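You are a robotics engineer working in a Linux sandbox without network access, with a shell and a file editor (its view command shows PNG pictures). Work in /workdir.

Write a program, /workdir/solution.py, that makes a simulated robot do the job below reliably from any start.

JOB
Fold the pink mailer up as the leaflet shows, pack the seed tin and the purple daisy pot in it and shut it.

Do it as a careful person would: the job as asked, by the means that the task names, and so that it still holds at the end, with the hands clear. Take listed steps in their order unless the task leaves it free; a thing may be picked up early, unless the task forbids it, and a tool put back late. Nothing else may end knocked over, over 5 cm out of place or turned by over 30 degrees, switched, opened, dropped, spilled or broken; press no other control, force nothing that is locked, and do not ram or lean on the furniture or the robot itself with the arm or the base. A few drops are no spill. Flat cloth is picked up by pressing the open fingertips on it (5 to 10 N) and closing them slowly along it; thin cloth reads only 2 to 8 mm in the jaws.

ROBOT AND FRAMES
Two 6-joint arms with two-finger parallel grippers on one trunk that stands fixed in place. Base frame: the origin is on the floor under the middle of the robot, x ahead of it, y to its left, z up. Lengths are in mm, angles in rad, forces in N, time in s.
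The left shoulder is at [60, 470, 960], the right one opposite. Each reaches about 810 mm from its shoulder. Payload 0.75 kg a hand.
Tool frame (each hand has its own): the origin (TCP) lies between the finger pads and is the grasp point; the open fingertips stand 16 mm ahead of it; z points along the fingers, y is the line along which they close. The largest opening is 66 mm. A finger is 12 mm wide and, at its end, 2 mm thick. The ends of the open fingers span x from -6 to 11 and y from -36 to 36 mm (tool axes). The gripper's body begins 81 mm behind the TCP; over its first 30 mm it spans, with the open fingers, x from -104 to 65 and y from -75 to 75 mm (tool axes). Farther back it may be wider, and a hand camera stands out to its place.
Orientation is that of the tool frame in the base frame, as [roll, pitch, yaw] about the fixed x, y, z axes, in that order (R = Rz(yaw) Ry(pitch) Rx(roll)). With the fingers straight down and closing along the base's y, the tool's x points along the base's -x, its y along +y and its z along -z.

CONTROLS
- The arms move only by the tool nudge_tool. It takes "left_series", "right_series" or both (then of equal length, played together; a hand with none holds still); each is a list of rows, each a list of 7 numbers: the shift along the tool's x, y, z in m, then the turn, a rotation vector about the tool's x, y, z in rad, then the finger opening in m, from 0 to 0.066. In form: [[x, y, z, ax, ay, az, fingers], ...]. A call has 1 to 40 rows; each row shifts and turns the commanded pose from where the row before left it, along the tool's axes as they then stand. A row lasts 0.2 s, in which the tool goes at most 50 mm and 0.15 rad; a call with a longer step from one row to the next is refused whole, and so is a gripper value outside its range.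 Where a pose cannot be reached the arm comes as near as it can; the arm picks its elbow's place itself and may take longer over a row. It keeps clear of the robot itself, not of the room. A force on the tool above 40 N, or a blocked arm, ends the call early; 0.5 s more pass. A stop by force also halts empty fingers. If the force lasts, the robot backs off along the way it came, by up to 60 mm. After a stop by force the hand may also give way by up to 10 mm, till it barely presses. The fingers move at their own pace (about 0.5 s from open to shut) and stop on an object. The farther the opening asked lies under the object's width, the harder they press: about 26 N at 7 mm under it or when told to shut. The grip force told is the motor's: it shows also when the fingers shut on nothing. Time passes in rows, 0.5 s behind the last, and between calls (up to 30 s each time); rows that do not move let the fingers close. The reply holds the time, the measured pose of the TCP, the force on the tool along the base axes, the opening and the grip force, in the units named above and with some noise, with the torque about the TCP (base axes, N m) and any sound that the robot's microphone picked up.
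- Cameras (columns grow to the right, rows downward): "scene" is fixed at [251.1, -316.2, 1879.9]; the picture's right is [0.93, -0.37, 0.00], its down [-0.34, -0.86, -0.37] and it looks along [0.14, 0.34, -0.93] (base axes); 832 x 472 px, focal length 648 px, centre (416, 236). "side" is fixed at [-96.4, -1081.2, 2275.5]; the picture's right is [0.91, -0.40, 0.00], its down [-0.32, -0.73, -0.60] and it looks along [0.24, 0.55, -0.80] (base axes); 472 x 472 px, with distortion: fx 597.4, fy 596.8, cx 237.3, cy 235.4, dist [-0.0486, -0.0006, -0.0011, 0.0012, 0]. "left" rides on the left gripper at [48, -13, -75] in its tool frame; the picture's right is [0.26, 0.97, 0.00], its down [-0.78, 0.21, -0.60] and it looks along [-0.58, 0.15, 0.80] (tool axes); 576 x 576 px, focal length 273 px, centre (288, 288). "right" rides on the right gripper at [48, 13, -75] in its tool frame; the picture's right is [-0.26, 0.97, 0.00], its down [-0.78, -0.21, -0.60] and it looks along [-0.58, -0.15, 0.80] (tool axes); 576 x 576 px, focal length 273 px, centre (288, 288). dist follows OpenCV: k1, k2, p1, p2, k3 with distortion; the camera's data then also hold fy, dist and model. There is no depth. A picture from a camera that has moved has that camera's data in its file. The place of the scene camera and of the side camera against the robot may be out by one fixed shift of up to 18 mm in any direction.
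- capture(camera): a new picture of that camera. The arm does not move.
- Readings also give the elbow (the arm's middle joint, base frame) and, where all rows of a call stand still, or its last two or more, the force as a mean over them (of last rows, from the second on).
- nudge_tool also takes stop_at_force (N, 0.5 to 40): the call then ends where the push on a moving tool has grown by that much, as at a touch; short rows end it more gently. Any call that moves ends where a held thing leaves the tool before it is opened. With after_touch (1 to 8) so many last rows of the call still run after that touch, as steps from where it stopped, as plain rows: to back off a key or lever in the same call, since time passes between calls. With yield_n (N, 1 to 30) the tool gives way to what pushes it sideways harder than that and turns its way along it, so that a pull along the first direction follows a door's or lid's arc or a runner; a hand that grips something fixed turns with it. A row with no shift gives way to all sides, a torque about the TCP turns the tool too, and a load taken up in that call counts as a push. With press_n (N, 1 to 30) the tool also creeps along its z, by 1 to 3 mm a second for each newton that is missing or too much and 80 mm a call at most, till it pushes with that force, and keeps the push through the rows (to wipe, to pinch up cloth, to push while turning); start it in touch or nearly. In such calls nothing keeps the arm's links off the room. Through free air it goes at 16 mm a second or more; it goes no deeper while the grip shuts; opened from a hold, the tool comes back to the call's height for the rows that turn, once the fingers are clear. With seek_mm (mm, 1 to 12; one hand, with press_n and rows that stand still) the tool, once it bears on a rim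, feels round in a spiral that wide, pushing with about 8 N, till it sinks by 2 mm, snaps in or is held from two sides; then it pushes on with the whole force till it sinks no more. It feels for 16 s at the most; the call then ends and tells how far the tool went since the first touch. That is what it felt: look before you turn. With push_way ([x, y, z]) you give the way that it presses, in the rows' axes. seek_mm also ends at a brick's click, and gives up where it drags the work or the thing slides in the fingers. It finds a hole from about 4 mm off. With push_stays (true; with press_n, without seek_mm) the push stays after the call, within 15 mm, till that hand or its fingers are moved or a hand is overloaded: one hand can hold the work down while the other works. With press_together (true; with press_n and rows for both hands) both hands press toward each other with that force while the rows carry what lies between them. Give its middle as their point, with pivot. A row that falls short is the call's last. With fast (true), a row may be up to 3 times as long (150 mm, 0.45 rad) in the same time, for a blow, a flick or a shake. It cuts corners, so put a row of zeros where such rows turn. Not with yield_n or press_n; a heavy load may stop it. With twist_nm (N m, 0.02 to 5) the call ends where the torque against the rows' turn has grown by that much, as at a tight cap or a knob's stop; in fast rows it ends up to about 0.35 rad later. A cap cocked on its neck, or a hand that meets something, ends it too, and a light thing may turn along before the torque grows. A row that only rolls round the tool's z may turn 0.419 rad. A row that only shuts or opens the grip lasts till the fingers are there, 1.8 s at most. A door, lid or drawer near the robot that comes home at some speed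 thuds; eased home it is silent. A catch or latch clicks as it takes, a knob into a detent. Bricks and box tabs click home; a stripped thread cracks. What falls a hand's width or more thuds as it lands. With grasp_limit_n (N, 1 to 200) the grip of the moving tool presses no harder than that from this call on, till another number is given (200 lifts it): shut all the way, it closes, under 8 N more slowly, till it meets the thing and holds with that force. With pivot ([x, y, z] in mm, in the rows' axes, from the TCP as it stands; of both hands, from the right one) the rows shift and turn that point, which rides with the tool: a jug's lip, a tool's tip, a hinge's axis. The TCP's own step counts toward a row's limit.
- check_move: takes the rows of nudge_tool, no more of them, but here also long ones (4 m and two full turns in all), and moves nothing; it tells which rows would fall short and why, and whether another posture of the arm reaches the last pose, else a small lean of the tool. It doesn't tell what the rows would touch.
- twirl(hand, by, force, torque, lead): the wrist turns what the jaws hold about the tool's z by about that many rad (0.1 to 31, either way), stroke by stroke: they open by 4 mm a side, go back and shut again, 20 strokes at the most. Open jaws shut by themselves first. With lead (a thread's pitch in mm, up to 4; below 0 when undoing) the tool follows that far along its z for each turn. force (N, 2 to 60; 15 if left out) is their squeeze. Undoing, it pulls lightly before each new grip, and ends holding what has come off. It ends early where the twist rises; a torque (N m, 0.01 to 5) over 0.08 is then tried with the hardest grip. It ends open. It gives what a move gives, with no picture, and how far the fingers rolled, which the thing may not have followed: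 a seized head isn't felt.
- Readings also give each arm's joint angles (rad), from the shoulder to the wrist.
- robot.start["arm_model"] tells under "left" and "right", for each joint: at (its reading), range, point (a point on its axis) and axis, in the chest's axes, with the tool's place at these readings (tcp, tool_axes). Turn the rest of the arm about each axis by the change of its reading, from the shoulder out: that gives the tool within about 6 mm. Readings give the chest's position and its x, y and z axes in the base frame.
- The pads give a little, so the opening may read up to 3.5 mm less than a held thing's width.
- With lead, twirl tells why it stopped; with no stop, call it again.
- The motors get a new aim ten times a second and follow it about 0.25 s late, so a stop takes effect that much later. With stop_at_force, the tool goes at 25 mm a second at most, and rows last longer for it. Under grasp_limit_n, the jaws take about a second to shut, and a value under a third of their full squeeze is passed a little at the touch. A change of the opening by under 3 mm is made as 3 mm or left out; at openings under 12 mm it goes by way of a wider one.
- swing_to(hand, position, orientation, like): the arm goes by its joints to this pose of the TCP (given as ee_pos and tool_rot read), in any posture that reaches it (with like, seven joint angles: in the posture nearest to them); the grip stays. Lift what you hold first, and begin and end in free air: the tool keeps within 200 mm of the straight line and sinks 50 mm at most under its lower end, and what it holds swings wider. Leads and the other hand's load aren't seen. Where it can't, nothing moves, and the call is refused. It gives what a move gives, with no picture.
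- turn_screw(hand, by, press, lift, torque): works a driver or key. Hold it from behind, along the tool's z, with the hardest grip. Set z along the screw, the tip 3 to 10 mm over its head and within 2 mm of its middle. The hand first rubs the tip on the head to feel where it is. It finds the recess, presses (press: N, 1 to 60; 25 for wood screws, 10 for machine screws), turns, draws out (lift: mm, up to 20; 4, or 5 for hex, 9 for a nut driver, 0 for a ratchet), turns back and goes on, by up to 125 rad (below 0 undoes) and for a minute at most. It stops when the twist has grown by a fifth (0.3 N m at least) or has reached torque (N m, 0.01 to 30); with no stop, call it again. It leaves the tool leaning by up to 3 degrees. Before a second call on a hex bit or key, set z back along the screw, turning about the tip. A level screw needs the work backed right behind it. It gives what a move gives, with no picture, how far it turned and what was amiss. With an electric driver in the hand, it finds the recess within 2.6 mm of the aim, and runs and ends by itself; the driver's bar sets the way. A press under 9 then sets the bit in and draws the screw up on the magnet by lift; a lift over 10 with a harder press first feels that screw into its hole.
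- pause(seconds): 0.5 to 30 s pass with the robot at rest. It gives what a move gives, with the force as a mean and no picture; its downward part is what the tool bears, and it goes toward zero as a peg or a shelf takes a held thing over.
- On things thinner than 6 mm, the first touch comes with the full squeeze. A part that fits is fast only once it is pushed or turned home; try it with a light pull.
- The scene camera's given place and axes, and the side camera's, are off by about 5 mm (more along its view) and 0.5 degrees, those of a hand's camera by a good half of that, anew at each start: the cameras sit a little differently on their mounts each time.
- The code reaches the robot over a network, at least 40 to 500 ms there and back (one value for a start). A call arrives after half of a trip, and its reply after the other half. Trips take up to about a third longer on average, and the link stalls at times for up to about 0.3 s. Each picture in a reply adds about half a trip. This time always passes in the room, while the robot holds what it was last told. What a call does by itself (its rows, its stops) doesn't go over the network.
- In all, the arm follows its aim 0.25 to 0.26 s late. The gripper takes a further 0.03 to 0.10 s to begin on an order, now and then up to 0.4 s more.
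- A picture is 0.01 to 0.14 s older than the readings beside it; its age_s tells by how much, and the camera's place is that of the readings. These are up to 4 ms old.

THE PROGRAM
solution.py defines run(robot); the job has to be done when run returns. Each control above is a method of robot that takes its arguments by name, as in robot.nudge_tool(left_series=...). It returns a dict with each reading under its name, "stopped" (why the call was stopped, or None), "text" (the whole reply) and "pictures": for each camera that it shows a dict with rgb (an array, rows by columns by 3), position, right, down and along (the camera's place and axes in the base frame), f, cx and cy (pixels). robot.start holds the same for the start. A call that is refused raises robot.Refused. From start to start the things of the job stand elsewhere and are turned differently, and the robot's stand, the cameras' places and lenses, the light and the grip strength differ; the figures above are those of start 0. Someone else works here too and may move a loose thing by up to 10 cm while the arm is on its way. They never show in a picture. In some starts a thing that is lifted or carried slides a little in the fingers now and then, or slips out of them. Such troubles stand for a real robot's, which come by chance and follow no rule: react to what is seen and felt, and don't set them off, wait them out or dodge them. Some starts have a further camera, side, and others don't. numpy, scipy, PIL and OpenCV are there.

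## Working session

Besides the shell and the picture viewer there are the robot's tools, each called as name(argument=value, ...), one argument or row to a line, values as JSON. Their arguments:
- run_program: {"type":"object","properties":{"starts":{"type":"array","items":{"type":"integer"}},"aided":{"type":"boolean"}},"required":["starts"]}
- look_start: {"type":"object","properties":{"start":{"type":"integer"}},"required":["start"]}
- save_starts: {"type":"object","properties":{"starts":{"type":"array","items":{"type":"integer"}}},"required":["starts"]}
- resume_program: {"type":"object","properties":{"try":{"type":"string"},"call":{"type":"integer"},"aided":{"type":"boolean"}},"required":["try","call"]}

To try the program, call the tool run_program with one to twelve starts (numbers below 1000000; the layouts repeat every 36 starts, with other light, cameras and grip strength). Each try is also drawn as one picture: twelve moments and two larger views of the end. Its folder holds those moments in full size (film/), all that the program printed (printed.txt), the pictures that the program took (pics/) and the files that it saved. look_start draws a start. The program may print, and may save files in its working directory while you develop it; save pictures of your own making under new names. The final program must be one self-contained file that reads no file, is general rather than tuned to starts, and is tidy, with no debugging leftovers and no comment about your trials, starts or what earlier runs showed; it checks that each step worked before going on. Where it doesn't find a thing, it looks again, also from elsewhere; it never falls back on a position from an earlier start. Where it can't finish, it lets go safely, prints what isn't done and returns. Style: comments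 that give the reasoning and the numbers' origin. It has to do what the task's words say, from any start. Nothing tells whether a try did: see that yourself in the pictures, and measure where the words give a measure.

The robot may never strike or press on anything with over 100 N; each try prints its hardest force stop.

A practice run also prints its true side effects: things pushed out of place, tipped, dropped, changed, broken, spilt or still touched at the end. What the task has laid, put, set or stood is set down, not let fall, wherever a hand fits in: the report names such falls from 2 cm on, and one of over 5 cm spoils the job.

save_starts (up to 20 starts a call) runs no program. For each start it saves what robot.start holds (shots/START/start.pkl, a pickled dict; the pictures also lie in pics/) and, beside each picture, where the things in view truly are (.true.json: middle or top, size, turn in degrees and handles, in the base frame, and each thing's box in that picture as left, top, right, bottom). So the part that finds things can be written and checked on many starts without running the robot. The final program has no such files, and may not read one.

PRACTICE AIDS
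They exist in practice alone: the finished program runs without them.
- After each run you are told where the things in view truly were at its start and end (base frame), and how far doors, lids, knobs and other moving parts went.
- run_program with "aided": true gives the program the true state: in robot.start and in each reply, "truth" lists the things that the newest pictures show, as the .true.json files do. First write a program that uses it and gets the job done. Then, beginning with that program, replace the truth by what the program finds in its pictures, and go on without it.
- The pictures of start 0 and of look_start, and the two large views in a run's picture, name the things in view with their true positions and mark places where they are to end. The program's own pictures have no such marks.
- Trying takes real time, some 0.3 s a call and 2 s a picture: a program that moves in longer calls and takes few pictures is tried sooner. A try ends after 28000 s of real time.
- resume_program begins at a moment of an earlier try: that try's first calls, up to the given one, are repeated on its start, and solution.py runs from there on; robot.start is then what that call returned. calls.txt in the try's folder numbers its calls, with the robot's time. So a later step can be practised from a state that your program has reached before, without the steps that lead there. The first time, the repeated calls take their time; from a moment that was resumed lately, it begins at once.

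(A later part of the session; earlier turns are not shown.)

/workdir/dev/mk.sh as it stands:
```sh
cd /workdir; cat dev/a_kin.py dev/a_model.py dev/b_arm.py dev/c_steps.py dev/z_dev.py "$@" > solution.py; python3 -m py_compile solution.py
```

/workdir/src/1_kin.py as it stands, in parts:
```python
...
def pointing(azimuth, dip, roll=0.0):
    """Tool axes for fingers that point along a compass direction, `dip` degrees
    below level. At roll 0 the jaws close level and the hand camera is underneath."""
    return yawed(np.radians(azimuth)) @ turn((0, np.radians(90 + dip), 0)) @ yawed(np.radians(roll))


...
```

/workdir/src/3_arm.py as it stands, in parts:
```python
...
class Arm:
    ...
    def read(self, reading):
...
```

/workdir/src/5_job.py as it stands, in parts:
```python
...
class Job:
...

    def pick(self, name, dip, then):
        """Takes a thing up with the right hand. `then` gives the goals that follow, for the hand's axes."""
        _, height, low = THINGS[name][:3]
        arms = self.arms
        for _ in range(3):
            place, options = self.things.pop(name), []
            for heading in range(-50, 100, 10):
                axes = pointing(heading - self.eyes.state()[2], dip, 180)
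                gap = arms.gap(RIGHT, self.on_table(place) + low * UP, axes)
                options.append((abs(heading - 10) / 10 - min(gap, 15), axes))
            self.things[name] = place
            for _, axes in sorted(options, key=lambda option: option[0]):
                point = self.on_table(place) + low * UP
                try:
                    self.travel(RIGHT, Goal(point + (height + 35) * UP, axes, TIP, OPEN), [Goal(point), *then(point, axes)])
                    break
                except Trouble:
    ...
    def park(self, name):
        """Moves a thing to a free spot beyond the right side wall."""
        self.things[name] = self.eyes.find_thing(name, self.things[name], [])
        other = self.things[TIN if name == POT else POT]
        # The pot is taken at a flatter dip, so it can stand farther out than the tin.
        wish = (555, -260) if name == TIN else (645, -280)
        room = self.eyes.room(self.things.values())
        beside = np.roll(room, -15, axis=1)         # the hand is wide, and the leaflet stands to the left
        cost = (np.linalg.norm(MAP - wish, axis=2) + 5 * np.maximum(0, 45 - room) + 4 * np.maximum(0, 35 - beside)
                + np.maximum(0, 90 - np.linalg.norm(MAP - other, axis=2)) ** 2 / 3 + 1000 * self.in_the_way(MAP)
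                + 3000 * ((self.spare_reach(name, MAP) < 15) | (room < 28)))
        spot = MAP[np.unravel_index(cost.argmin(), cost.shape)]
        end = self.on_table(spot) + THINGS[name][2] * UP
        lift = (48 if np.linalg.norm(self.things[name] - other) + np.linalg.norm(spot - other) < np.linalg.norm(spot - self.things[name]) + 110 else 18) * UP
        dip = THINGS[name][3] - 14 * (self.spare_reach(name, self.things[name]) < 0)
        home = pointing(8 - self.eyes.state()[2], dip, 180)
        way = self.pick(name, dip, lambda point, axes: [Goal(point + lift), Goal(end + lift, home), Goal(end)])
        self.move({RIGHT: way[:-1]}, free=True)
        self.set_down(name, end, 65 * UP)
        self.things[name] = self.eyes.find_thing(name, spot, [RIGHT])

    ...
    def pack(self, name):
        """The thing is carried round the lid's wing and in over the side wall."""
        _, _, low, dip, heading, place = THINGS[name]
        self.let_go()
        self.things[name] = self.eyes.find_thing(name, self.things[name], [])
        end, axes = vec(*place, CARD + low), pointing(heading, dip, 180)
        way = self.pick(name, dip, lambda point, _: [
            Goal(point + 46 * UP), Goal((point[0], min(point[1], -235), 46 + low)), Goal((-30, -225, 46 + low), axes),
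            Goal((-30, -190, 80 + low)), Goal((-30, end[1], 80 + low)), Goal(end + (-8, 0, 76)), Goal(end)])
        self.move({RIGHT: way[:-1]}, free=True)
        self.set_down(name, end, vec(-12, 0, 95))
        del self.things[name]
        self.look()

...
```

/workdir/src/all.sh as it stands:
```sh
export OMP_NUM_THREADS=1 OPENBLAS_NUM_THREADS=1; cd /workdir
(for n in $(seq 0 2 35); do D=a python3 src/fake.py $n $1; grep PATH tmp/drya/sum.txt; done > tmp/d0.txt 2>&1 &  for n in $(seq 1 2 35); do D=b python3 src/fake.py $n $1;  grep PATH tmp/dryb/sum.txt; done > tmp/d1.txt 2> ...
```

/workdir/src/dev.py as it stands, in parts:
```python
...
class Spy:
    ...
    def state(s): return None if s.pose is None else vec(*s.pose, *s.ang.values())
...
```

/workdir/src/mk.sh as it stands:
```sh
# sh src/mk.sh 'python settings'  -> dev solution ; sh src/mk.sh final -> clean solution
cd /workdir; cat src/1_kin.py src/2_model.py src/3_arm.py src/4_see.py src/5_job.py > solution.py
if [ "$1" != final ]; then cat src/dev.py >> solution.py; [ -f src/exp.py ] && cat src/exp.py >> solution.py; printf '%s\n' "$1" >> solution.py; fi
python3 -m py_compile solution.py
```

```bash
cd /workdir; python3 - <<'EOF'
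p='src/5_job.py'; s=open(p).read()
s=s.replace("def pick(self, name, dip, then):","def pick(self, name, dip, roll, then):")
s=s.replace("axes = pointing(heading - self.eyes.state()[2], dip, 180)\n                gap","axes = pointing(heading - self.eyes.state()[2], dip, roll)\n                gap")
s=s.replace("""        home = pointing(8 - self.eyes.state()[2], dip, 180)
        way = self.pick(name, dip, lambda""","""        # The camera housing is turned away from the platform or from the leaflet, whichever is nearer.
        roll = 0 if self.things[name][0] < 380 else 180
        home = pointing(8 - self.eyes.state()[2], dip, roll)
        way = self.pick(name, dip, roll, lambda""")
s=s.replace("way = self.pick(name, dip, lambda point, _: [","way = self.pick(name, dip, 180, lambda point, _: [")
open(p,'w').write(s)
EOF
sh src/mk.sh "STOP_AFTER='draw the blank into reach'"; sh src/all.sh p | grep -v "l.d405-r.d405" | sed 's/dry [0-9]* //' | cut -c1-150
```

```text
0 145 [] [ 556. -160.] [ 640. -160.] 84
2 137 [] [ 552. -256.] [ 644. -252.] 92
4 140 [] [ 556. -196.] [ 644. -196.] 88
6 131 [] [ 556. -260.] [ 644. -280.] 90
8 140 [] [ 552. -220.] [ 644. -216.] 92
10 129 [] [ 556. -184.] [ 644. -184.] 88
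12 131 [] [ 556. -260.] [ 644. -276.] 89
14 133 [] [ 552. -248.] [ 644. -252.] 92
16 131 [] [ 556. -260.] [ 644. -280.] 90
18 133 [] [ 556. -260.] [ 644. -308.] 100
20 129 [] [ 556. -260.] [ 644. -276.] 89
22 131 [] [ 556. -260.] [ 644. -280.] 90
24 116 [] [ 602. -224.] [ 680. -248.] 82
26 142 [] [ 556. -180.] [ 648. -184.] 92
28 114 [] [ 548. -232.] [ 577. -155.] 82
30 140 [] [ 556. -208.] [ 644. -216.] 88
32 138 [] [ 572. -172.] [ 656. -188.] 86
34 112 [] [ 556. -256.] [ 553. -164.] 92
1 121 [] [ 590. -151.] [ 644. -228.] 94
3 136 [] [ 556. -164.] [ 644. -164.] 88
5 119 [] [ 561. -218.] [ 644. -280.] 104
7 122 [] [ 556. -260.] [ 637. -179.] 115
9 142 [] [ 552. -228.] [ 644. -228.] 92
11 141 [] [ 552. -220.] [ 644. -212.] 92
13 140 [] [ 556. -144.] [ 636. -148.] 80
15 130 [] [ 556. -256.] [ 612. -188.] 88
17 134 [] [ 556. -260.] [ 644. -260.] 88
19 137 [] [ 556. -108.] [ 644. -188.] 119
21 121 [] [ 556. -192.] [ 611. -109.] 100
23 133 [] [ 556. -204.] [ 644. -204.] 88
25 144 [] [ 556. -164.] [ 644. -164.] 88
27 120 [] [ 552. -256.] [ 583. -173.] 89
29 141 [] [ 560. -244.] [ 652. -252.] 92
31 140 [] [ 556. -260.] [ 644. -272.] 89
33 127 [] [ 549. -132.] [ 648. -176.] 108
35 142 [] [ 556. -260.] [ 644. -276.] 89
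```

```bash
cd /workdir; sh src/mk.sh "CHUNK=0"
```

```text
(no output)
```

run_program(
  starts=[7,33,18,14],
  aided=true,
)

```text
start 7: the program ran to its end; ended at 738 s after 434 calls; force stops 3, the hardest at 40 N; side effects: none; picture: runs/068_start7/film.png
truly, at the start (base frame, mm): pink mailer middle [384.0, 85.0, 741.0], turned -68.0 degrees; seed tin middle [313.0, -127.0, 749.0], turned -131.0 degrees; pink mailer inside top [387.0, 87.0, 743.0], turned -68.0 degrees; purple daisy pot middle [637.0, -179.0, 758.0], turned -119.0 degrees; pink mailer right front ear middle [343.0, -43.0, 741.0], turned to -0.0 degrees (shut 90.0, open 0.0); pink mailer front wall middle [304.0, 53.0, 741.0], turned to 0.0 degrees (shut 90.0, open 0.0); pink mailer left outer wall middle [341.0, 193.0, 741.0], turned to -0.0 degrees (shut 90.0, open 0.0); pink mailer left front ear middle [266.0, 150.0, 741.0], turned to -0.0 degrees (shut 90.0, open 0.0); pink mailer right inner wall middle [453.0, -88.0, 741.0], turned to 0.0 degrees (shut 90.0, open 0.0); pink mailer right wall top middle [440.0, -56.0, 741.0], turned to 0.0 degrees (shut 90.0, open 0.0); pink mailer left wall top middle [327.0, 226.0, 741.0], turned to 0.0 degrees (shut 90.0, open 0.0); pink mailer right outer wall middle [427.0, -22.0, 741.0], turned to -0.0 degrees (shut 90.0, open 0.0); pink mailer back wall middle [464.0, 117.0, 741.0], turned to -0.0 degrees (shut 90.0, open 0.0); pink mailer left back ear middle [424.0, 213.0, 741.0], turned to 0.0 degrees (shut 90.0, open 0.0); pink mailer left inner wall middle [314.0, 259.0, 741.0], turned to 0.0 degrees (shut 90.0, open 0.0); pink mailer right back ear middle [501.0, 20.0, 741.0], turned to 0.0 degrees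 (shut 90.0, open 0.0)
truly, at the end (base frame, mm): pink mailer middle [378.0, 33.0, 741.0], turned -96.0 degrees; seed tin middle [555.0, -253.0, 749.0], turned -135.0 degrees; pink mailer inside top [382.0, 32.0, 743.0], turned -96.0 degrees; purple daisy pot middle [637.0, -179.0, 758.0], turned -119.0 degrees; pink mailer right inner wall middle [360.0, -153.0, 742.0], turned to -0.0 degrees (shut 90.0, open 0.0); pink mailer right wall top middle [363.0, -118.0, 742.0], turned to 0.9 degrees (shut 90.0, open 0.0); pink mailer right outer wall middle [367.0, -83.0, 742.0], turned to 0.2 degrees (shut 90.0, open 0.0); pink mailer right front ear middle [304.0, -64.0, 771.0], turned to -1.8 degrees (shut 90.0, open 0.0); pink mailer left lid wing middle [483.0, 118.0, 851.0], turned to 10.1 degrees (shut 90.0, open 0.0); pink mailer right lid wing middle [468.0, -73.0, 849.0], turned to 0.1 degrees (shut 90.0, open 0.0); pink mailer right back ear middle [414.0, -50.0, 780.0], turned to 92.1 degrees (shut 90.0, open 0.0); pink mailer left inner wall middle [396.0, 219.0, 742.0], turned to -0.0 degrees (shut 90.0, open 0.0); pink mailer left wall top middle [393.0, 184.0, 742.0], turned to 0.3 degrees (shut 90.0, open 0.0); pink mailer left front ear middle [345.0, 113.0, 778.0], turned to 96.6 degrees (shut 90.0, open 0.0); pink mailer left back ear middle [430.0, 105.0, 779.0], turned to 97.3 degrees (shut 90.0, open 0.0); pink mailer left outer wall middle [389.0, 148.0, 742.0], turned to 0.0 degrees (shut 90.0, open 0.0)
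truly, parts that move: pink mailer right front ear turns from 90 (shut) to 0 (open) degrees: -0 at the start, -11.9 to -0 on the way, -1.8 at the end; pink mailer front wall turns from 90 (shut) to 0 (open) degrees: 0 at the start, 0 to 143.4 on the way, 72.9 at the end; pink mailer left outer wall turns from 90 (shut) to 0 (open) degrees: -0 at the start, -0 to 0.9 on the way, 0 at the end; pink mailer left front ear turns from 90 (shut) to 0 (open) degrees: -0 at the start, -11.5 to 172 on the way, 96.6 at the end; pink mailer right inner wall turns from 90 (shut) to 0 (open) degrees: 0 at the start, 0 to 0 on the way, -0 at the end; pink mailer right wall top turns from 90 (shut) to 0 (open) degrees: 0 at the start, 0 to 2 on the way, 0.9 at the end; pink mailer left wall top turns from 90 (shut) to 0 (open) degrees: 0 at the start, 0 to 0.4 on the way, 0.3 at the end; pink mailer right outer wall turns from 90 (shut) to 0 (open) degrees: -0 at the start, -0.1 to 1.6 on the way, 0.2 at the end

start 33: the program ran to its end; ended at 724 s after 384 calls; force stops 2, the hardest at 52 N; side effects: gift box is still touched; picture: runs/068_start33/film.png
truly, at the start (base frame, mm): pink mailer middle [398.0, 203.0, 741.0], turned -88.0 degrees; seed tin middle [549.0, -132.0, 749.0], turned 6.0 degrees; pink mailer inside top [402.0, 203.0, 743.0], turned -88.0 degrees; purple daisy pot middle [509.0, -26.0, 758.0], turned 112.0 degrees; pink mailer left outer wall middle [395.0, 319.0, 741.0], turned to -0.0 degrees (shut 90.0, open 0.0); pink mailer left wall top middle [394.0, 355.0, 741.0], turned to 0.0 degrees (shut 90.0, open 0.0); pink mailer left back ear middle [481.0, 309.0, 741.0], turned to 0.0 degrees (shut 90.0, open 0.0);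 pink mailer left front ear middle [310.0, 305.0, 741.0], turned to -0.0 degrees (shut 90.0, open 0.0); pink mailer back wall middle [485.0, 205.0, 741.0], turned to -0.0 degrees (shut 90.0, open 0.0); pink mailer left inner wall middle [393.0, 390.0, 741.0], turned to 0.0 degrees (shut 90.0, open 0.0); pink mailer front wall middle [312.0, 201.0, 741.0], turned to 0.0 degrees (shut 90.0, open 0.0); pink mailer left lid wing middle [567.0, 304.0, 741.0], turned to 0.0 degrees (shut 90.0, open 0.0); pink mailer lid middle [570.0, 208.0, 741.0], turned to -0.0 degrees (shut 90.0, open 0.0); pink mailer right outer wall middle [401.0, 87.0, 741.0], turned to -0.0 degrees (shut 90.0, open 0.0); pink mailer right back ear middle [486.0, 102.0, 741.0], turned to 0.0 degrees (shut 90.0, open 0.0); pink mailer right front ear middle [316.0, 97.0, 741.0], turned to -0.0 degrees (shut 90.0, open 0.0)
truly, at the end (base frame, mm): pink mailer middle [429.0, 17.0, 741.0], turned -91.0 degrees; seed tin middle [549.0, -132.0, 749.0], turned 6.0 degrees; pink mailer inside top [433.0, 17.0, 743.0], turned -91.0 degrees; purple daisy pot middle [640.0, -187.0, 758.0], turned 111.0 degrees; pink mailer right back ear middle [492.0, -88.0, 771.0], turned to -9.6 degrees (shut 90.0, open 0.0); pink mailer front wall middle [360.0, 18.0, 770.0], turned to 62.1 degrees (shut 90.0, open 0.0); pink mailer left front ear middle [382.0, 95.0, 780.0], turned to 96.0 degrees (shut 90.0, open 0.0); pink mailer left back ear middle [467.0, 95.0, 777.0], turned to 93.7 degrees (shut 90.0, open 0.0); pink mailer back wall middle [489.0, 16.0, 773.0], turned to 78.2 degrees (shut 90.0, open 0.0); pink mailer right wall top middle [427.0, -135.0, 742.0], turned to 0.8 degrees (shut 90.0, open 0.0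); pink mailer left outer wall middle [430.0, 133.0, 741.0], turned to 0.0 degrees (shut 90.0, open 0.0); pink mailer right lid wing middle [506.0, -80.0, 856.0], turned to 0.1 degrees (shut 90.0, open 0.0); pink mailer right outer wall middle [427.0, -99.0, 742.0], turned to 0.5 degrees (shut 90.0, open 0.0); pink mailer right inner wall middle [426.0, -170.0, 743.0], turned to -0.0 degrees (shut 90.0, open 0.0); pink mailer left wall top middle [431.0, 169.0, 742.0], turned to 0.4 degrees (shut 90.0, open 0.0); pink mailer lid middle [507.0, 16.0, 856.0], turned to -0.6 degrees (shut 90.0, open 0.0)
truly, parts that move: pink mailer left outer wall turns from 90 (shut) to 0 (open) degrees: -0 at the start, -0 to 0.5 on the way, 0 at the end; pink mailer left wall top turns from 90 (shut) to 0 (open) degrees: 0 at the start, 0 to 0.5 on the way, 0.4 at the end; pink mailer left back ear turns from 90 (shut) to 0 (open) degrees: 0 at the start, -17 to 172 on the way, 93.7 at the end; pink mailer left front ear turns from 90 (shut) to 0 (open) degrees: -0 at the start, -0 to 172 on the way, 96 at the end; pink mailer back wall turns from 90 (shut) to 0 (open) degrees: -0 at the start, -0 to 148.1 on the way, 78.2 at the end; pink mailer left inner wall turns from 90 (shut) to 0 (open) degrees: 0 at the start, 0 to 0 on the way, -0 at the end; pink mailer front wall turns from 90 (shut) to 0 (open) degrees: 0 at the start, 0 to 124.1 on the way, 62.1 at the end; pink mailer left lid wing turns from 90 (shut) to 0 (open) degrees: 0 at the start, -3.3 to 36.9 on the way, 8.9 at the end

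start 18: the program ran to its end; ended at 245 s after 141 calls; force stops 3, the hardest at 40 N; side effects: gift box is still touched; picture: runs/068_start18/film.png
truly, at the start (base frame, mm): pink mailer middle [236.0, 3.0, 741.0], turned -98.0 degrees; seed tin middle [274.0, -280.0, 749.0], turned 0.0 degrees; pink mailer inside top [240.0, 3.0, 743.0], turned -98.0 degrees; purple daisy pot middle [469.0, -247.0, 758.0], turned 94.0 degrees; pink mailer back wall middle [322.0, -9.0, 741.0], turned to -0.0 degrees (shut 90.0, open 0.0); pink mailer lid middle [406.0, -21.0, 741.0], turned to -0.0 degrees (shut 90.0, open 0.0); pink mailer left back ear middle [336.0, 94.0, 741.0], turned to 0.0 degrees (shut 90.0, open 0.0); pink mailer left lid wing middle [420.0, 73.0, 741.0], turned to 0.0 degrees (shut 90.0, open 0.0); pink mailer right back ear middle [306.0, -112.0, 741.0], turned to 0.0 degrees (shut 90.0, open 0.0); pink mailer right lid wing middle [392.0, -116.0, 741.0], turned to 0.0 degrees (shut 90.0, open 0.0); pink mailer tuck flap middle [486.0, -33.0, 741.0], turned to -0.0 degrees (shut 90.0, open 0.0); pink mailer left outer wall middle [253.0, 118.0, 741.0], turned to -0.0 degrees (shut 90.0, open 0.0); pink mailer left wall top middle [258.0, 154.0, 741.0], turned to 0.0 degrees (shut 90.0, open 0.0); pink mailer right outer wall middle [220.0, -111.0, 741.0], turned to -0.0 degrees (shut 90.0, open 0.0); pink mailer front wall middle [151.0, 16.0, 741.0], turned to 0.0 degrees (shut 90.0, open 0.0); pink mailer left inner wall middle [263.0, 188.0, 741.0], turned to 0.0 degrees (shut 90.0, open 0.0)
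truly, at the end (base frame, mm): pink mailer middle [298.0, 26.0, 741.0], turned -98.0 degrees; seed tin middle [555.0, -259.0, 749.0], turned -2.0 degrees; pink mailer inside top [302.0, 26.0, 743.0], turned -98.0 degrees; purple daisy pot middle [647.0, -277.0, 758.0], turned 86.0 degrees; pink mailer left outer wall middle [314.0, 141.0, 742.0], turned to 0.1 degrees (shut 90.0, open 0.0); pink mailer back wall middle [384.0, 14.0, 742.0], turned to 0.0 degrees (shut 90.0, open 0.0); pink mailer right outer wall middle [282.0, -88.0, 742.0], turned to 0.2 degrees (shut 90.0, open 0.0); pink mailer right back ear middle [368.0, -88.0, 742.0], turned to 0.2 degrees (shut 90.0, open 0.0); pink mailer left wall top middle [319.0, 177.0, 742.0], turned to -0.0 degrees (shut 90.0, open 0.0); pink mailer left back ear middle [397.0, 117.0, 742.0], turned to 0.2 degrees (shut 90.0, open 0.0); pink mailer left front ear middle [228.0, 141.0, 742.0], turned to 0.0 degrees (shut 90.0, open 0.0); pink mailer front wall middle [213.0, 38.0, 742.0], turned to 0.0 degrees (shut 90.0, open 0.0); pink mailer right wall top middle [277.0, -124.0, 742.0], turned to 0.0 degrees (shut 90.0, open 0.0); pink mailer left inner wall middle [324.0, 212.0, 742.0], turned to -0.0 degrees (shut 90.0, open 0.0); pink mailer right front ear middle [199.0, -64.0, 742.0], turned to 0.0 degrees (shut 90.0, open 0.0); pink mailer right inner wall middle [272.0, -159.0, 742.0], turned to 0.0 degrees (shut 90.0, open 0.0)
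truly, parts that move: pink mailer back wall turns from 90 (shut) to 0 (open) degrees: -0 at the start, -0 to -0 on the way, 0 at the end; pink mailer lid turns from 90 (shut) to 0 (open) degrees: -0 at the start, -0 to -0 on the way, 0 at the end; pink mailer left back ear turns from 90 (shut) to 0 (open) degrees: 0 at the start, 0 to 0.2 on the way, 0.2 at the end; pink mailer left lid wing turns from 90 (shut) to 0 (open) degrees: 0 at the start, 0 to 0.1 on the way, 0.1 at the end; pink mailer right back ear turns from 90 (shut) to 0 (open) degrees: 0 at the start, 0 to 0.2 on the way, 0.2 at the end; pink mailer right lid wing turns from 90 (shut) to 0 (open) degrees: 0 at the start, 0 to 0.1 on the way, 0.1 at the end; pink mailer tuck flap turns from 90 (shut) to 0 (open) degrees: -0 at the start, -0 to -0 on the way, -0 at the end; pink mailer left outer wall turns from 90 (shut) to 0 (open) degrees: -0 at the start, -0 to 0.2 on the way, 0.1 at the end

start 14: the program ran to its end; ended at 236 s after 144 calls; force stops 3, the hardest at 42 N; side effects: gift box is still touched; picture: runs/068_start14/film.png
truly, at the start (base frame, mm): pink mailer middle [328.0, 94.0, 741.0], turned -126.0 degrees; seed tin middle [320.0, -174.0, 749.0], turned 6.0 degrees; pink mailer inside top [331.0, 91.0, 743.0], turned -126.0 degrees; purple daisy pot middle [490.0, -187.0, 758.0], turned 74.0 degrees; pink mailer front wall middle [258.0, 144.0, 741.0], turned to 0.0 degrees (shut 90.0, open 0.0); pink mailer left front ear middle [320.0, 228.0, 741.0], turned to -0.0 degrees (shut 90.0, open 0.0); pink mailer left outer wall middle [396.0, 188.0, 741.0], turned to -0.0 degrees (shut 90.0, open 0.0); pink mailer left wall top middle [417.0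, 217.0, 741.0], turned to 0.0 degrees (shut 90.0, open 0.0); pink mailer back wall middle [398.0, 43.0, 741.0], turned to -0.0 degrees (shut 90.0, open 0.0); pink mailer left back ear middle [458.0, 128.0, 741.0], turned to 0.0 degrees (shut 90.0, open 0.0); pink mailer right back ear middle [336.0, -40.0, 741.0], turned to 0.0 degrees (shut 90.0, open 0.0); pink mailer right lid wing middle [410.0, -85.0, 741.0], turned to 0.0 degrees (shut 90.0, open 0.0); pink mailer left inner wall middle [438.0, 245.0, 741.0], turned to 0.0 degrees (shut 90.0, open 0.0); pink mailer right front ear middle [198.0, 60.0, 741.0], turned to -0.0 degrees (shut 90.0, open 0.0); pink mailer right inner wall middle [218.0, -58.0, 741.0], turned to 0.0 degrees (shut 90.0, open 0.0); pink mailer right outer wall middle [260.0, 0.0, 741.0], turned to -0.0 degrees (shut 90.0, open 0.0)
truly, at the end (base frame, mm): pink mailer middle [323.0, 39.0, 741.0], turned -110.0 degrees; seed tin middle [558.0, -210.0, 749.0], turned 4.0 degrees; pink mailer inside top [327.0, 38.0, 743.0], turned -110.0 degrees; purple daisy pot middle [645.0, -201.0, 758.0], turned 72.0 degrees; pink mailer right outer wall middle [283.0, -70.0, 742.0], turned to 0.0 degrees (shut 90.0, open 0.0); pink mailer front wall middle [243.0, 69.0, 742.0], turned to 0.1 degrees (shut 90.0, open 0.0); pink mailer left front ear middle [279.0, 166.0, 742.0], turned to 0.0 degrees (shut 90.0, open 0.0); pink mailer right back ear middle [367.0, -88.0, 742.0], turned to 0.0 degrees (shut 90.0, open 0.0); pink mailer left outer wall middle [363.0, 148.0, 742.0], turned to 0.1 degrees (shut 90.0, open 0.0); pink mailer right wall top middle [271.0, -103.0, 742.0], turned to -0.0 degrees (shut 90.0, open 0.0); pink mailer back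 wall middle [405.0, 9.0, 741.0], turned to -0.0 degrees (shut 90.0, open 0.0); pink mailer right front ear middle [208.0, -29.0, 742.0], turned to 0.0 degrees (shut 90.0, open 0.0); pink mailer left wall top middle [376.0, 182.0, 742.0], turned to 0.0 degrees (shut 90.0, open 0.0); pink mailer right inner wall middle [259.0, -136.0, 742.0], turned to -0.0 degrees (shut 90.0, open 0.0); pink mailer left back ear middle [439.0, 107.0, 742.0], turned to 0.0 degrees (shut 90.0, open 0.0); pink mailer left inner wall middle [388.0, 215.0, 742.0], turned to -0.0 degrees (shut 90.0, open 0.0)
truly, parts that move: pink mailer front wall turns from 90 (shut) to 0 (open) degrees: 0 at the start, 0 to 0.1 on the way, 0.1 at the end; pink mailer left front ear turns from 90 (shut) to 0 (open) degrees: -0 at the start, -0 to -0 on the way, 0 at the end; pink mailer left outer wall turns from 90 (shut) to 0 (open) degrees: -0 at the start, -0 to 0.3 on the way, 0.1 at the end; pink mailer left wall top turns from 90 (shut) to 0 (open) degrees: 0 at the start, 0 to 0 on the way, 0 at the end; pink mailer back wall turns from 90 (shut) to 0 (open) degrees: -0 at the start, -0 to -0 on the way, -0 at the end; pink mailer left back ear turns from 90 (shut) to 0 (open) degrees: 0 at the start, 0 to 0 on the way, 0 at the end; pink mailer right back ear turns from 90 (shut) to 0 (open) degrees: 0 at the start, 0 to 0 on the way, 0 at the end; pink mailer right lid wing turns from 90 (shut) to 0 (open) degrees: 0 at the start, 0 to 0 on the way, 0 at the end
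```

```bash
cd /workdir; for s in 7 33 18 14; do echo == $s; cut -c1-170 runs/068_start$s/sum.txt; done
```

```text
== 7
c33 find the mailer [384  85  22]
   cal [ 0.4 -0.1  0.4 -1.3  0.1 -0. ] [-0.8 -0.1 -0.3  1.9  2.2 -2.6] 12 err [-3.6  1.1 -0.2]
c36 find the seed tin [384  85  22]
c39 find the purple daisy pot [384  85  22]
c39 move the purple daisy pot aside [384  85  22]
c60 move the seed tin aside [384  85  22]
   >> 70 stopped in row 2 (left hand): the force on the tool passed its limit at 40 N (the readings are from after the stop); the commanded pose is no
trying again to draw the blank into reach: a move ended early: stopped in row 2 (left hand): the force on the tool passed its limit at 40 N (the readi
c123 draw the blank into reach [321  32   3]
c143 prise up a lid wing [321  32   3] LW=34
c166 raise the back wall [321  32   3] back=35 LW=26
c186 slide the mailer out [385  24   0] back=31
c205 bend the front wall [387  23   0] front=26
c231 fold the back wall [381  24  -4] back=84 LBE=-9 LW=10 RBE=-9
c231 square the mailer [381  24  -4]
c250 fold the front wall [381  24  -4] front=76
   >> 276 stopped in row 1 (right hand): the force on the tool passed its limit at 40 N (the readings are from after the stop); the commanded pose is 
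trying again to fold the left back ear: a move ended early: stopped in row 1 (right hand): the force on the tool passed its limit at 40 N (the reading
   >> 302 stopped in row 1 (right hand): the force on the tool passed its limit at 40 N (the readings are from after the stop); the commanded pose is 
trying again to fold the left back ear: a move ended early: stopped in row 1 (right hand): the force on the tool passed its limit at 40 N (the reading
c334 fold the left back ear [385  24  -5] back=68 LBE=97
c355 fold the left front ear [385  23  -5] front=73 LFE=101
c390 fold the right back ear [385  23  -5] RBE=92
   >> 391 right hand out of reach, approached as far as the arm can: row 14 (row 14: the arm would meet the robot's body; short by 11.0 mm and 0.035 r
trying again to fold the right front ear: a move ended early: time: 664.0
   >> 411 right hand out of reach, approached as far as the arm can: row 14 (row 14: the arm would meet the robot's body; short by 16.0 mm and 0.052 r
trying again to fold the right front ear: a move ended early: time: 696.0
   >> 428 right hand out of reach, approached as far as the arm can: row 14 (row 14: the arm would meet the robot's body; short by 19.0 mm and 0.07 ra
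trying again to fold the right front ear: a move ended early: time: 725.2
   >> 434 right hand out of reach, approached as far as the arm can: row 6 (row 6: the arm can't take that pose from this posture; short by 11.0 mm an
   BRANCH 434 stand_by.travel [ 0.5  0.2  1.9  0.7  0.9 -1.4] [ 0.8  0.1  2.4  0.1 -0.  -0.3]
trying again to fold the right front ear: a move ended early: time: 738.2
NOT DONE fold the right front ear
== 33
c34 find the mailer [398 203   1]
   cal [ 0.8 -0.1  0.2 -1.2 -1.3 -0. ] [-0.7 -0.   0.2  0.5  0.5 -3.3] 12 err [ 3.2 -2.5 -0.2]
c37 find the seed tin [398 203   1]
c40 find the purple daisy pot [398 203   1]
c40 move the seed tin aside [398 203   1]
c63 move the purple daisy pot aside [398 203   1]
c103 draw the blank into reach [324  37  -1]
c121 prise up a lid wing [325  37  -1] LW=32
c144 raise the back wall [323  38   0] back=35 LW=25
c164 slide the mailer out [382  23   0]
c185 bend the front wall [383  20   1] front=26
c208 fold the back wall [369  22  -1] back=85 LBE=-10 LW=9 RBE=-10
c225 square the mailer [385  20  -1]
   >> 241 stopped in row 4 (left hand): the force on the tool passed its limit at 52 N (the readings are from after the stop); the commanded pose is n
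trying again to fold the front wall: a move ended early: stopped in row 4 (left hand): the force on the tool passed its limit at 52 N (the readings ar
   >> 242 stopped in row 2 (left hand): the held thing left the tool; the commanded pose is now the measured one
   >> 245 stopped in row 2 (left hand): the held thing left the tool; the commanded pose is now the measured one
c254 fold the front wall [429  17  -1] front=66 back=81
c284 fold the left back ear [429  16  -1] LBE=94
   >> 286 stopped in row 2 (left hand): the force on the tool passed its limit at 42 N (the readings are from after the stop); the commanded pose is n
trying again to fold the left front ear: a move ended early: stopped in row 2 (left hand): the force on the tool passed its limit at 42 N (the reading
c324 fold the left front ear [429  16  -1] front=62 LFE=101
trying again to fold the right back ear: the right arm cannot reach [  89.7 -126.6   19.2] [ 0.4  1.2  0.8  0.9  1.4 -2. ]
trying again to fold the right back ear: the right arm cannot reach [  89.7 -126.6   19.2] [ 0.4  1.2  0.8  0.9  1.4 -2. ]
trying again to fold the right back ear: the right arm cannot reach [  89.7 -126.6   19.2] [ 0.4  1.2  0.8  0.9  1.4 -2. ]
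trying again to fold the right back ear: the right arm cannot reach [  89.7 -126.6   19.2] [ 0.4  1.2  0.8  0.9  1.4 -2. ]
NOT DONE fold the right back ear
== 18
c28 find the mailer [236   3  -8]
   cal [-0.  -0.4  0.3  1.   0.1 -0.5] [-1.4 -0.4  0.2  3.3  1.6  2.8] 10 err [-1.6 -0.  -0.4]
c31 find the seed tin [236   3  -8]
c34 find the purple daisy pot [236   3  -8]
c57 move the purple daisy pot aside [236   3  -8]
c79 move the seed tin aside [236   3  -8]
   >> 109 stopped in row 4 (left hand): the force on the tool passed its limit at 40 N (the readings are from after the stop); the commanded pose is n
trying again to draw the blank into reach: a move ended early: stopped in row 4 (left hand): the force on the tool passed its limit at 40 N (the readi
   >> 125 stopped in row 4 (left hand): the force on the tool passed its limit at 40 N (the readings are from after the stop); the commanded pose is n
trying again to draw the blank into reach: a move ended early: stopped in row 4 (left hand): the force on the tool passed its limit at 40 N (the readi
   >> 141 stopped in row 4 (right hand): the force on the tool passed its limit at 40 N (the readings are from after the stop); the commanded pose is 
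trying again to draw the blank into reach: a move ended early: stopped in row 4 (right hand): the force on the tool passed its limit at 40 N (the read
NOT DONE draw the blank into reach
== 14
c32 find the mailer [328  94 -36]
   cal [-1.9  0.6 -0.1  1.4  2.3 -1.5] [ 0.  -0.1  0.5  1.8 -3.7 -3.8] 12 err [3.  4.2 1.2]
c35 find the seed tin [328  94 -36]
c38 find the purple daisy pot [328  94 -36]
c59 move the purple daisy pot aside [328  94 -36]
c80 move the seed tin aside [328  94 -36]
   >> 90 left hand out of reach, approached as far as the arm can: row 2 (row 2: the arm would meet the robot's body; short by 6.0 mm and 0.0 rad)
trying again to draw the blank into reach: a move ended early: time: 154.4
   >> 108 left hand out of reach, approached as far as the arm can: row 1 (row 1: the arm would meet the robot's body; short by 4.0 mm and 0.0 rad)
   >> 108 stopped in row 2 (left hand): the force on the tool passed its limit at 40 N (the readings are from after the stop); the commanded pose is n
trying again to draw the blank into reach: a move ended early: stopped in row 2 (left hand): the force on the tool passed its limit at 40 N (the readi
   >> 125 stopped in row 3 (left hand): the force on the tool passed its limit at 42 N (the readings are from after the stop); the commanded pose is n
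trying again to draw the blank into reach: a move ended early: stopped in row 3 (left hand): the force on the tool passed its limit at 42 N (the readi
   >> 144 stopped in row 3 (left hand): the force on the tool passed its limit at 40 N (the readings are from after the stop); the commanded pose is n
trying again to draw the blank into reach: a move ended early: stopped in row 3 (left hand): the force on the tool passed its limit at 40 N (the readi
NOT DONE draw the blank into reach
```

```bash
cd /workdir; awk '/-- draw the blank/{f=1} f' runs/068_start14/out.txt | cut -c1-150 | head -42; echo; awk '/-- draw the blank/{f=1} f' runs/068_start18/out.txt | cut -c1-150 | head -34
```

```text
-- draw the blank into reach
81 bear_down.travel |l [-32 33 34] e[2 0 -1] F[0 1 2] box(-0,-5,-1,t0)
82 slide.bear_down |l [-35 32 10] e[0 -1 -1] F[-4 1 2] box(-0,-5,-1,t0)
83 slide.bear_down |l [-36 32 2] e[-2 0 -3] F[0 -1 6] box(-0,-5,-1,t0)
84 bear_down.travel |r [35 -65 34] e[0 1 -1] F[0 1 3] box(-0,-5,-1,t0)
85 slide.bear_down |r [34 -64 11] e[0 2 0] F[-1 -4 3] box(-0,-5,-1,t0)
88 slide.bear_down |r [34 -67 3] e[0 -1 -2] F[1 -9 18] box(-0,-5,-1,t0)
89 slide |l [-12 -27 2] e[9 30 -3] F[-5 12 16] |r [82 -104 4] e[-10 -4 -1] F[-2 1 5] box(28,-50,10,t0)
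#    >> 90 left hand out of reach, approached as far as the arm can: row 2 (row 2: the arm would meet the robot's body; short by 6.0 mm and 0.0 rad)
90 slide |l [-12 -34 2] e[0 0 0] F[-2 11 12] |r [85 -104 3] e[0 0 0] F[-2 -18 25] box(28,-52,11,t0)
# trying again to draw the blank into reach: a move ended early: time: 154.4
91 recover.release |l [-28 -59 26] e[-16 -25 -6] F[4 -2 -4] box(28,-52,12,t0)
92 recover.release |r [95 -104 22] e[10 -1 -12] F[1 5 -5] box(28,-52,12,t0)
99 LOOK [324.   38.9 -22.6] front=-0 back=-0 lid=0 tuck=0 LO=0 LT=0 LI=0 LFE=0 LBE=0 LW=0 RO=0 RT=-0 RI=-0 RFE=0 RBE=0 RW=0
100 bear_down.travel |l [-24 53 35] e[-1 -1 0] F[-3 2 3]
101 slide.bear_down |l [-24 54 12] e[-1 1 1] F[-3 2 3]
102 slide.bear_down |l [-24 52 2] e[-1 -1 -3] F[-3 1 11]
103 bear_down.travel |r [24 -60 34] e[0 -2 -1] F[0 -4 2]
104 slide.bear_down |r [24 -58 11] e[1 0 0] F[0 -4 2]
105 slide.bear_down |r [24 -57 3] e[0 1 -2] F[0 -7 18]
106 slide |l [-37 48 2] e[10 20 -3] F[6 4 3] |r [23 -56 3] e[-15 0 -2] F[-6 -12 21]
107 slide |l [-36 44 2] e[18 32 -3] F[-6 18 21] |r [23 -56 3] e[-28 0 -2] F[-9 -16 24]
#    >> 108 left hand out of reach, approached as far as the arm can: row 1 (row 1: the arm would meet the robot's body; short by 4.0 mm and 0.0 rad)
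#    >> 108 stopped in row 2 (left hand): the force on the tool passed its limit at 40 N (the readings are from after the stop); the commanded pose is
108 slide |l [-37 43 3] e[0 0 0] F[-2 1 0] |r [24 -57 3] e[0 0 0] F[0 -5 5] box(-0,-0,1,t0)
# trying again to draw the blank into reach: a move ended early: stopped in row 2 (left hand): the force on the tool passed its limit at 40 N (the rea
109 recover.release |l [-35 42 38] e[2 -1 5] F[5 -2 -3]
110 recover.release |r [26 -52 40] e[2 5 7] F[1 5 -6]
117 LOOK [324.   39.  -21.9] front=-0 back=-0 lid=0 tuck=0 LO=0 LT=0 LI=0 LFE=0 LBE=0 LW=0 RO=0 RT=-0 RI=-0 RFE=0 RBE=0 RW=0
118 bear_down.travel |l [-22 54 35] e[0 0 0] F[-3 3 4]
119 slide.bear_down |l [-22 52 12] e[1 -1 1] F[-3 3 2]
120 slide.bear_down |l [-23 52 2] e[-1 -1 -3] F[-3 1 11]
121 bear_down.travel |r [23 -60 35] e[1 -2 0] F[-2 -6 3]
122 slide.bear_down |r [23 -59 11] e[1 -1 0] F[0 -6 3]
123 slide.bear_down |r [23 -57 4] e[0 1 -1] F[-1 -7 18]
124 slide |l [-37 48 2] e[8 19 -3] F[7 3 3] |r [22 -56 4] e[-15 1 -1] F[-5 -11 21] box(-2,0,1,t0)
#    >> 125 stopped in row 3 (left hand): the force on the tool passed its limit at 42 N (the readings are from after the stop); the commanded pose is
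125 slide |l [-37 44 3] e[0 0 0] F[1 0 0] |r [23 -56 4] e[0 0 0] F[0 -1 4] box(-1,1,1,t0)
# trying again to draw the blank into reach: a move ended early: stopped in row 3 (left hand): the force on the tool passed its limit at 42 N (the rea
126 recover.release |l [-34 43 38] e[2 -1 6] F[5 -2 -4] box(-1,1,1,t0)
127 recover.release |r [25 -51 42] e[1 5 8] F[2 7 -5] box(-1,1,1,t0)
134 LOOK [323.4  40.  -20.7] front=0 back=0 lid=0 tuck=0 LO=0 LT=0 LI=-0 LFE=0 LBE=0 LW=0 RO=0 RT=-0 RI=-0 RFE=0 RBE=0 RW=0

-- draw the blank into reach
80 bear_down.travel |l [67 68 37] e[0 2 2] F[-2 3 4] box(2,0,0,t0)
81 slide.bear_down |l [66 68 10] e[-1 2 -1] F[-2 4 4] box(2,0,0,t0)
85 slide.bear_down |l [67 66 4] e[0 0 -1] F[-3 4 14] box(2,0,-0,t0)
86 bear_down.travel |r [83 -54 34] e[-1 -1 -1] F[1 1 1] box(2,0,-0,t0)
87 slide.bear_down |r [82 -56 9] e[-2 -3 -2] F[-1 -4 4] box(2,0,0,t0)
90 slide.bear_down |r [84 -51 5] e[0 2 0] F[-2 -4 15] box(2,0,0,t0)
91 slide |l [114 96 5] e[-18 -18 0] F[-11 0 18] |r [152 3 5] e[-14 5 0] F[-8 -8 18] box(50,28,2,t0)
92 slide |l [124 102 5] e[-22 -25 0] F[-10 -5 16] |r [157 6 5] e[-21 11 0] F[-6 -3 17] box(56,33,0,t0)
93 slide |l [129 109 6] e[-23 -27 1] F[-8 -6 17] |r [158 6 5] e[-28 17 0] F[-7 4 13] box(57,33,-0,t0)
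94 slide |l [134 115 5] e[-21 -25 0] F[-8 -6 15] |r [159 4 6] e[-34 21 1] F[-9 3 16] box(57,34,-0,t0)
95 slide |l [136 120 5] e[2 6 0] F[4 1 7] |r [163 0 5] e[4 -4 0] F[3 2 7] box(57,34,-0,t0)
96 slide.release |l [133 115 34] e[-1 0 -1] F[4 -2 -4] box(57,34,-0,t0)
97 slide.release |r [158 4 34] e[-1 0 -1] F[4 5 -4] box(57,34,-1,t0)
102 LOOK [296.   28.3  -9. ] 
103 bear_down.travel |l [5 59 35] e[0 0 0] F[-3 3 3]
104 slide.bear_down |l [6 59 11] e[1 0 0] F[-3 3 2]
105 slide.bear_down |l [6 60 4] e[1 0 -1] F[-4 2 14]
106 bear_down.travel |r [24 -58 36] e[1 1 1] F[-1 -4 2]
107 slide.bear_down |r [23 -58 12] e[-1 1 1] F[-2 -4 2]
108 slide.bear_down |r [25 -58 5] e[2 1 0] F[-1 1 12]
#    >> 109 stopped in row 4 (left hand): the force on the tool passed its limit at 40 N (the readings are from after the stop); the commanded pose is
109 slide |l [6 59 5] e[0 0 0] F[0 0 1] |r [30 -52 5] e[0 0 0] F[3 5 -1]
# trying again to draw the blank into reach: a move ended early: stopped in row 4 (left hand): the force on the tool passed its limit at 40 N (the rea
110 recover.release |l [8 57 40] e[2 -2 5] F[3 -3 -5]
111 recover.release |r [30 -49 46] e[0 3 10] F[3 5 -5]
118 LOOK [296.4  27.   -8.6] front=-0 back=-0 lid=0 tuck=-0 LO=0 LT=-0 LI=-0 LFE=0 LBE=0 LW=0 RO=0 RT=-0 RI=-0 RFE=0 RBE=0 RW=0
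119 bear_down.travel |l [6 61 33] e[1 1 -2] F[-2 3 3]
120 slide.bear_down |l [5 61 12] e[1 1 1] F[-2 3 3]
121 slide.bear_down |l [2 59 4] e[-2 -1 -1] F[-4 3 15]
122 bear_down.travel |r [22 -60 35] e[0 -1 0] F[-1 -3 3]
123 slide.bear_down |r [22 -59 12] e[0 -1 1] F[-1 -3 2]
124 slide.bear_down |r [24 -57 5] e[1 1 0] F[-2 -5 17]
#    >> 125 stopped in row 4 (left hand): the force on the tool passed its limit at 40 N (the readings are from after the stop); the commanded pose is
```

```bash
cd /workdir; awk '/-- slide the mailer out/{f=1} f' runs/068_start7/out.txt | cut -c1-150 | grep -v "^#" | head -112
```

```text
-- slide the mailer out
167 bear_down.travel |l [-5 138 31] e[-2 0 -4] F[0 -2 2]
168 slide.bear_down |l [-3 135 11] e[0 -3 0] F[-3 2 2]
170 slide.bear_down |l [-3 137 3] e[0 0 -2] F[-3 3 15]
171 bear_down.travel |r [-17 -139 33] e[1 -1 -2] F[0 -1 0]
172 slide.bear_down |r [-19 -138 10] e[-1 0 -1] F[-3 -3 4]
174 slide.bear_down |r [-18 -138 4] e[-1 0 -1] F[-2 -2 13]
175 slide |l [63 124 3] e[-7 2 -2] F[-12 9 21] |r [27 -147 4] e[-14 5 -1] F[-12 -7 21] box(53,-10,-4,t0) back=32
176 slide |l [72 123 3] e[-5 2 -2] F[-11 9 21] |r [37 -149 3] e[-15 8 -2] F[-13 -8 22] box(62,-12,-4,t0)
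177 slide |l [72 123 3] e[-4 3 -2] F[-2 5 17] |r [37 -149 4] e[-18 11 -1] F[-14 -5 21] box(62,-12,-3,t0)
178 slide |l [72 123 4] e[-4 3 -1] F[3 -1 7] |r [38 -149 4] e[-20 13 -1] F[-13 -4 20] box(63,-11,-3,t0)
179 slide |l [70 124 4] e[-2 1 -1] F[6 -6 2] |r [39 -149 4] e[1 0 -1] F[6 7 3] box(63,-11,-3,t0)
180 slide.release |l [72 123 34] e[0 0 -1] F[3 -3 -4] box(63,-12,-3,t0)
181 slide.release |r [39 -146 35] e[0 3 0] F[5 4 -6] box(63,-12,-3,t0)
186 LOOK [385.   23.7   0. ] 
-- bend the front wall
187 bear_down.travel |r [-101 -78 69] e[2 2 4] F[0 2 3] w22.1 lid=0
188 press.bear_down |r [-84 -30 10] e[1 0 -1] F[-2 -5 3] w22.1
189 press.bear_down |r [-85 -30 4] e[0 0 -1] F[1 -1 17] w22.1
192 LOOK [385.   23.8   0. ] 
193 grip.travel |l [159 151 113] e[-4 0 0] F[-7 2 2] w43.7
194 bend_front.grip |l [153 106 82] e[-1 0 0] F[-8 4 2] w43.7
195 grip.pinch |l [155 106 81] e[0 0 -1] F[-8 3 2] w1.9
196 bend_front |l [51 109 188] e[2 0 -2] F[-5 3 1] w1.9 box(-8,0,0,t32) front=32 back=46 lid=2 LW=16 RO=2
197 bend_front.release |r [-101 -81 65] e[2 -1 0] F[4 4 -4] w22.1 box(-8,0,0,t32)
198 bend_front |l [159 109 77] e[1 0 0] F[-9 1 2] w1.9 box(3,-1,0,t2) front=25 back=34 lid=0
199 bend_front.back_off |l [159 109 77] e[1 0 0] F[-1 1 0] w33.8 box(2,-1,0,t0) LW=24
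200 bend_front.back_off |l [176 156 108] e[3 0 7] F[4 -1 -4] w33.8 box(2,-1,0,t0)
205 LOOK [387.3  23.3   0.3] front=26 back=34 LW=24
-- fold the back wall
206 bear_down.travel |r [-12 -141 36] e[-2 1 1] F[-4 -3 4]
207 press.bear_down |r [-13 -142 11] e[-3 0 0] F[-4 -3 3]
211 press.bear_down |r [-8 -143 4] e[2 -1 -1] F[-3 -1 31] RO=0
214 LOOK [387.1  23.1   0.3] 
215 grip.travel |l [168 149 118] e[0 0 -1] F[-9 2 1] w43.7
216 overfold_back.grip |l [156 105 86] e[2 -2 -1] F[-8 2 2] w43.7
217 grip.pinch |l [158 105 86] e[3 -2 -1] F[6 -3 0] w1.9
218 overfold_back |l [-19 108 117] e[2 -2 9] F[-5 8 18] w1.9 back=119 lid=4 LW=-3 RT=2
219 overfold_back.release |r [-8 -143 35] e[2 -1 0] F[6 2 -5] box(2,-1,-1,t0) back=127 lid=-4
220 overfold_back.travel |r [52 -57 61] e[1 -2 -1] F[-10 -7 3] box(3,-1,-1,t0) back=129
221 overfold_back |r [27 -59 39] e[1 -4 -4] F[10 8 -5] box(3,-1,-1,t0) lid=-6
222 overfold_back |l [-50 107 84] e[2 -2 6] F[1 -2 7] w1.9 |r [19 -60 30] e[9 -5 3] F[1 -2 19] box(2,-2,-2,t0) back=142 lid=2 LBE=-8 LW=0 RBE=-8
223 overfold_back.back_off |l [-51 109 80] e[0 -1 3] F[0 0 2] w30.0 box(2,-2,-2,t0) back=144 LBE=-15 LW=10 RBE=-15
224 overfold_back.back_off |l [-73 153 102] e[2 -2 3] F[2 -2 -5] w30.0 box(2,-2,-2,t0) lid=0 RBE=-19
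225 overfold_back |r [17 -60 25] e[9 -5 5] F[5 1 23] box(2,-2,-2,t0) back=148 RBE=-25
226 overfold_back |r [84 -81 67] e[3 -1 0] F[-11 -6 2] box(-6,1,-4,t0) back=85 RBE=-9
231 LOOK [380.7  24.3  -3.8] back=84 lid=0 LW=10
-- square the mailer
-- fold the front wall
232 bear_down.travel |r [-12 -144 35] e[-2 -2 0] F[1 0 4] LBE=-9
233 press.bear_down |r [-10 -144 10] e[0 -2 -1] F[-2 -3 3]
235 press.bear_down |r [-8 -142 4] e[2 0 -1] F[-1 -2 30]
238 LOOK [380.9  24.3  -3.9] 
239 overfold_front.travel |l [-120 -63 63] e[2 -1 1] F[-4 8 1]
240 overfold_front |l [-121 -65 14] e[2 -3 1] F[1 -2 2]
243 overfold_front |l [-91 -65 37] e[-4 -3 -2] F[-8 10 3] front=54
244 overfold_front |l [-20 -66 38] e[-3 -4 4] F[2 -4 11] w13.0 front=136
245 overfold_front |l [-11 -66 35] e[-1 -4 12] F[-1 0 24] w13.0 front=143 LFE=-12 RFE=-12
246 overfold_front |l [-78 -65 98] e[2 -3 3] F[2 -4 -2] front=76 LFE=-2 RFE=-2
250 LOOK [381.1  24.3  -3.6] front=76
-- fold the left back ear
251 look.release |r [-8 -138 37] e[3 3 2] F[4 3 -5]
255 LOOK [380.6  24.4  -4. ] 
256 bear_down.travel |r [-21 -21 88] e[-1 1 -2] F[-5 -9 0] w45.8
257 press.bear_down |r [-7 -20 11] e[1 2 0] F[-3 -5 2] w45.8
259 press.bear_down |r [-8 -22 3] e[0 0 -2] F[1 2 22] w45.8
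262 LOOK [381.   24.4  -3.5] 
263 fold_ear.travel |l [85 143 28] e[1 0 2] F[-6 1 3]
264 fold_ear |l [83 118 11] e[-1 0 1] F[-7 2 3]
267 fold_ear |l [15 63 15] e[-1 1 -2] F[-3 3 2] back=80 LBE=122
268 fold_ear |l [35 120 14] e[0 0 -1] F[-5 0 2] LBE=61
269 fold_ear.back_off |l [48 159 53] e[2 0 0] F[7 -2 -4]
270 squeeze.travel |l [44 137 46] e[-1 1 -2] F[1 0 2] w35.0
271 fold_ear.squeeze |l [40 102 33] e[-4 -3 0] F[-5 2 3] w35.0
275 fold_ear.squeeze |l [49 65 32] e[5 5 -1] F[-5 3 4] w13.0 back=75 LBE=155
276 fold_ear.squeeze |l [56 64 31] e[0 0 0] F[-4 2 3] w4.3 back=82 LBE=172
277 recover |l [58 65 32] e[2 1 1] F[0 1 -4] w18.5 box(2,-0,-1,t0) back=73 LBE=143
278 recover.back_off |l [65 137 80] e[6 2 12] F[6 -1 -5] w18.2 box(2,-0,-0,t0) LBE=89
279 recover.release |r [-16 -19 101] e[5 3 13] F[0 0 -4] w45.8 box(2,-0,-0,t0)
286 LOOK [382.9  24.1  -4. ] front=76 back=74 lid=0 tuck=0 LO=1 LT=0 LI=-0 LFE=-2 LBE=89 LW=10 RO=0 RT=1 RI=-0 RFE=-2 RBE=-9 RW=0
287 bear_down.travel |r [-20 -21 91] e[0 1 1] F[-5 -10 0] w45.8
288 press.bear_down |r [-5 -21 10] e[3 1 -1] F[-4 -9 2] w45.8
292 press.bear_down |r [-7 -24 2] e[1 -2 -3] F[4 5 24] w45.8
295 LOOK [382.8  24.2  -3.8] 
296 squeeze.travel |l [45 130 51] e[1 3 0] F[-4 0 3] w34.8
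297 fold_ear.squeeze |l [39 97 37] e[-1 1 0] F[-4 2 3] w34.8
301 fold_ear.squeeze |l [53 65 34] e[3 5 0] F[-6 3 3] w15.1 back=68 LBE=152
302 fold_ear.squeeze |l [61 64 32] e[0 0 0] F[1 0 0] w4.3 back=72 LBE=172
303 recover |l [62 64 35] e[2 -1 3] F[3 -1 -5] w18.2 box(2,-0,-1,t0) back=67 LBE=144
304 recover.back_off |l [76 135 77] e[6 -1 10] F[6 -2 -5] w18.2 box(2,0,-1,t0) back=70 LBE=93
305 recover.release |r [-15 -19 103] e[3 5 15] F[1 2 -3] w45.8 box(2,0,-1,t0)
312 LOOK [384.9  24.   -5. ] front=76 back=71 lid=0 tuck=0 LO=0 LT=0 LI=-0 LFE=-2 LBE=93 LW=10 RO=1 RT=1 RI=-0 RFE=-2 RBE=-9 RW=0
313 bear_down.travel |r [-20 -22 91] e[0 0 1] F[-5 -11 0] w45.8
314 press.bear_down |r [-7 -21 12] e[1 1 1] F[-4 -8 2] w45.8
318 press.bear_down |r [-8 -20 3] e[0 2 -2] F[4 7 23] w45.6
321 LOOK [385.   24.2  -4.8] 
322 squeeze.travel |l [47 127 52] e[-1 0 0] F[-6 1 3] w34.8
323 fold_ear.squeeze |l [42 97 37] e[-1 1 0] F[-5 1 3] w34.8
327 fold_ear.squeeze |l [55 62 35] e[3 3 1] F[-6 4 4] w15.4 back=65 LBE=156
328 fold_ear.squeeze |l [63 62 32] e[3 2 1] F[-8 5 5] w4.6 back=68 LBE=172
329 fold_ear.squeeze |l [44 106 39] e[2 1 1] F[7 -2 -6] w33.8 LBE=98
330 squeeze.back_off |l [67 151 55] e[2 2 0] F[6 -1 -5] w33.8
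334 LOOK [385.  24.  -5.] LBE=97 back=68
-- fold the left front ear
335 fold_ear.travel |l [-79 145 22] e[1 -1 0] F[2 -1 2]
336 fold_ear |l [-78 120 10] e[1 -2 2] F[-2 2 3]
340 fold_ear |l [-14 67 22] e[5 4 0] F[-4 3 3] front=74 LFE=112
341 fold_ear |l [-38 120 17] e[-1 0 -1] F[4 -2 -6] LFE=56
342 fold_ear.back_off |l [-49 159 54] e[0 0 -2] F[3 -2 -5]
343 squeeze.travel |l [-51 137 48] e[1 1 -1] F[-2 1 2] w35.0
344 fold_ear.squeeze |l [-48 105 35] e[1 1 2] F[-2 2 2] w35.0
348 fold_ear.squeeze |l [-47 63 32] e[2 4 -1] F[-4 4 3] w15.1 front=84 LFE=153
```

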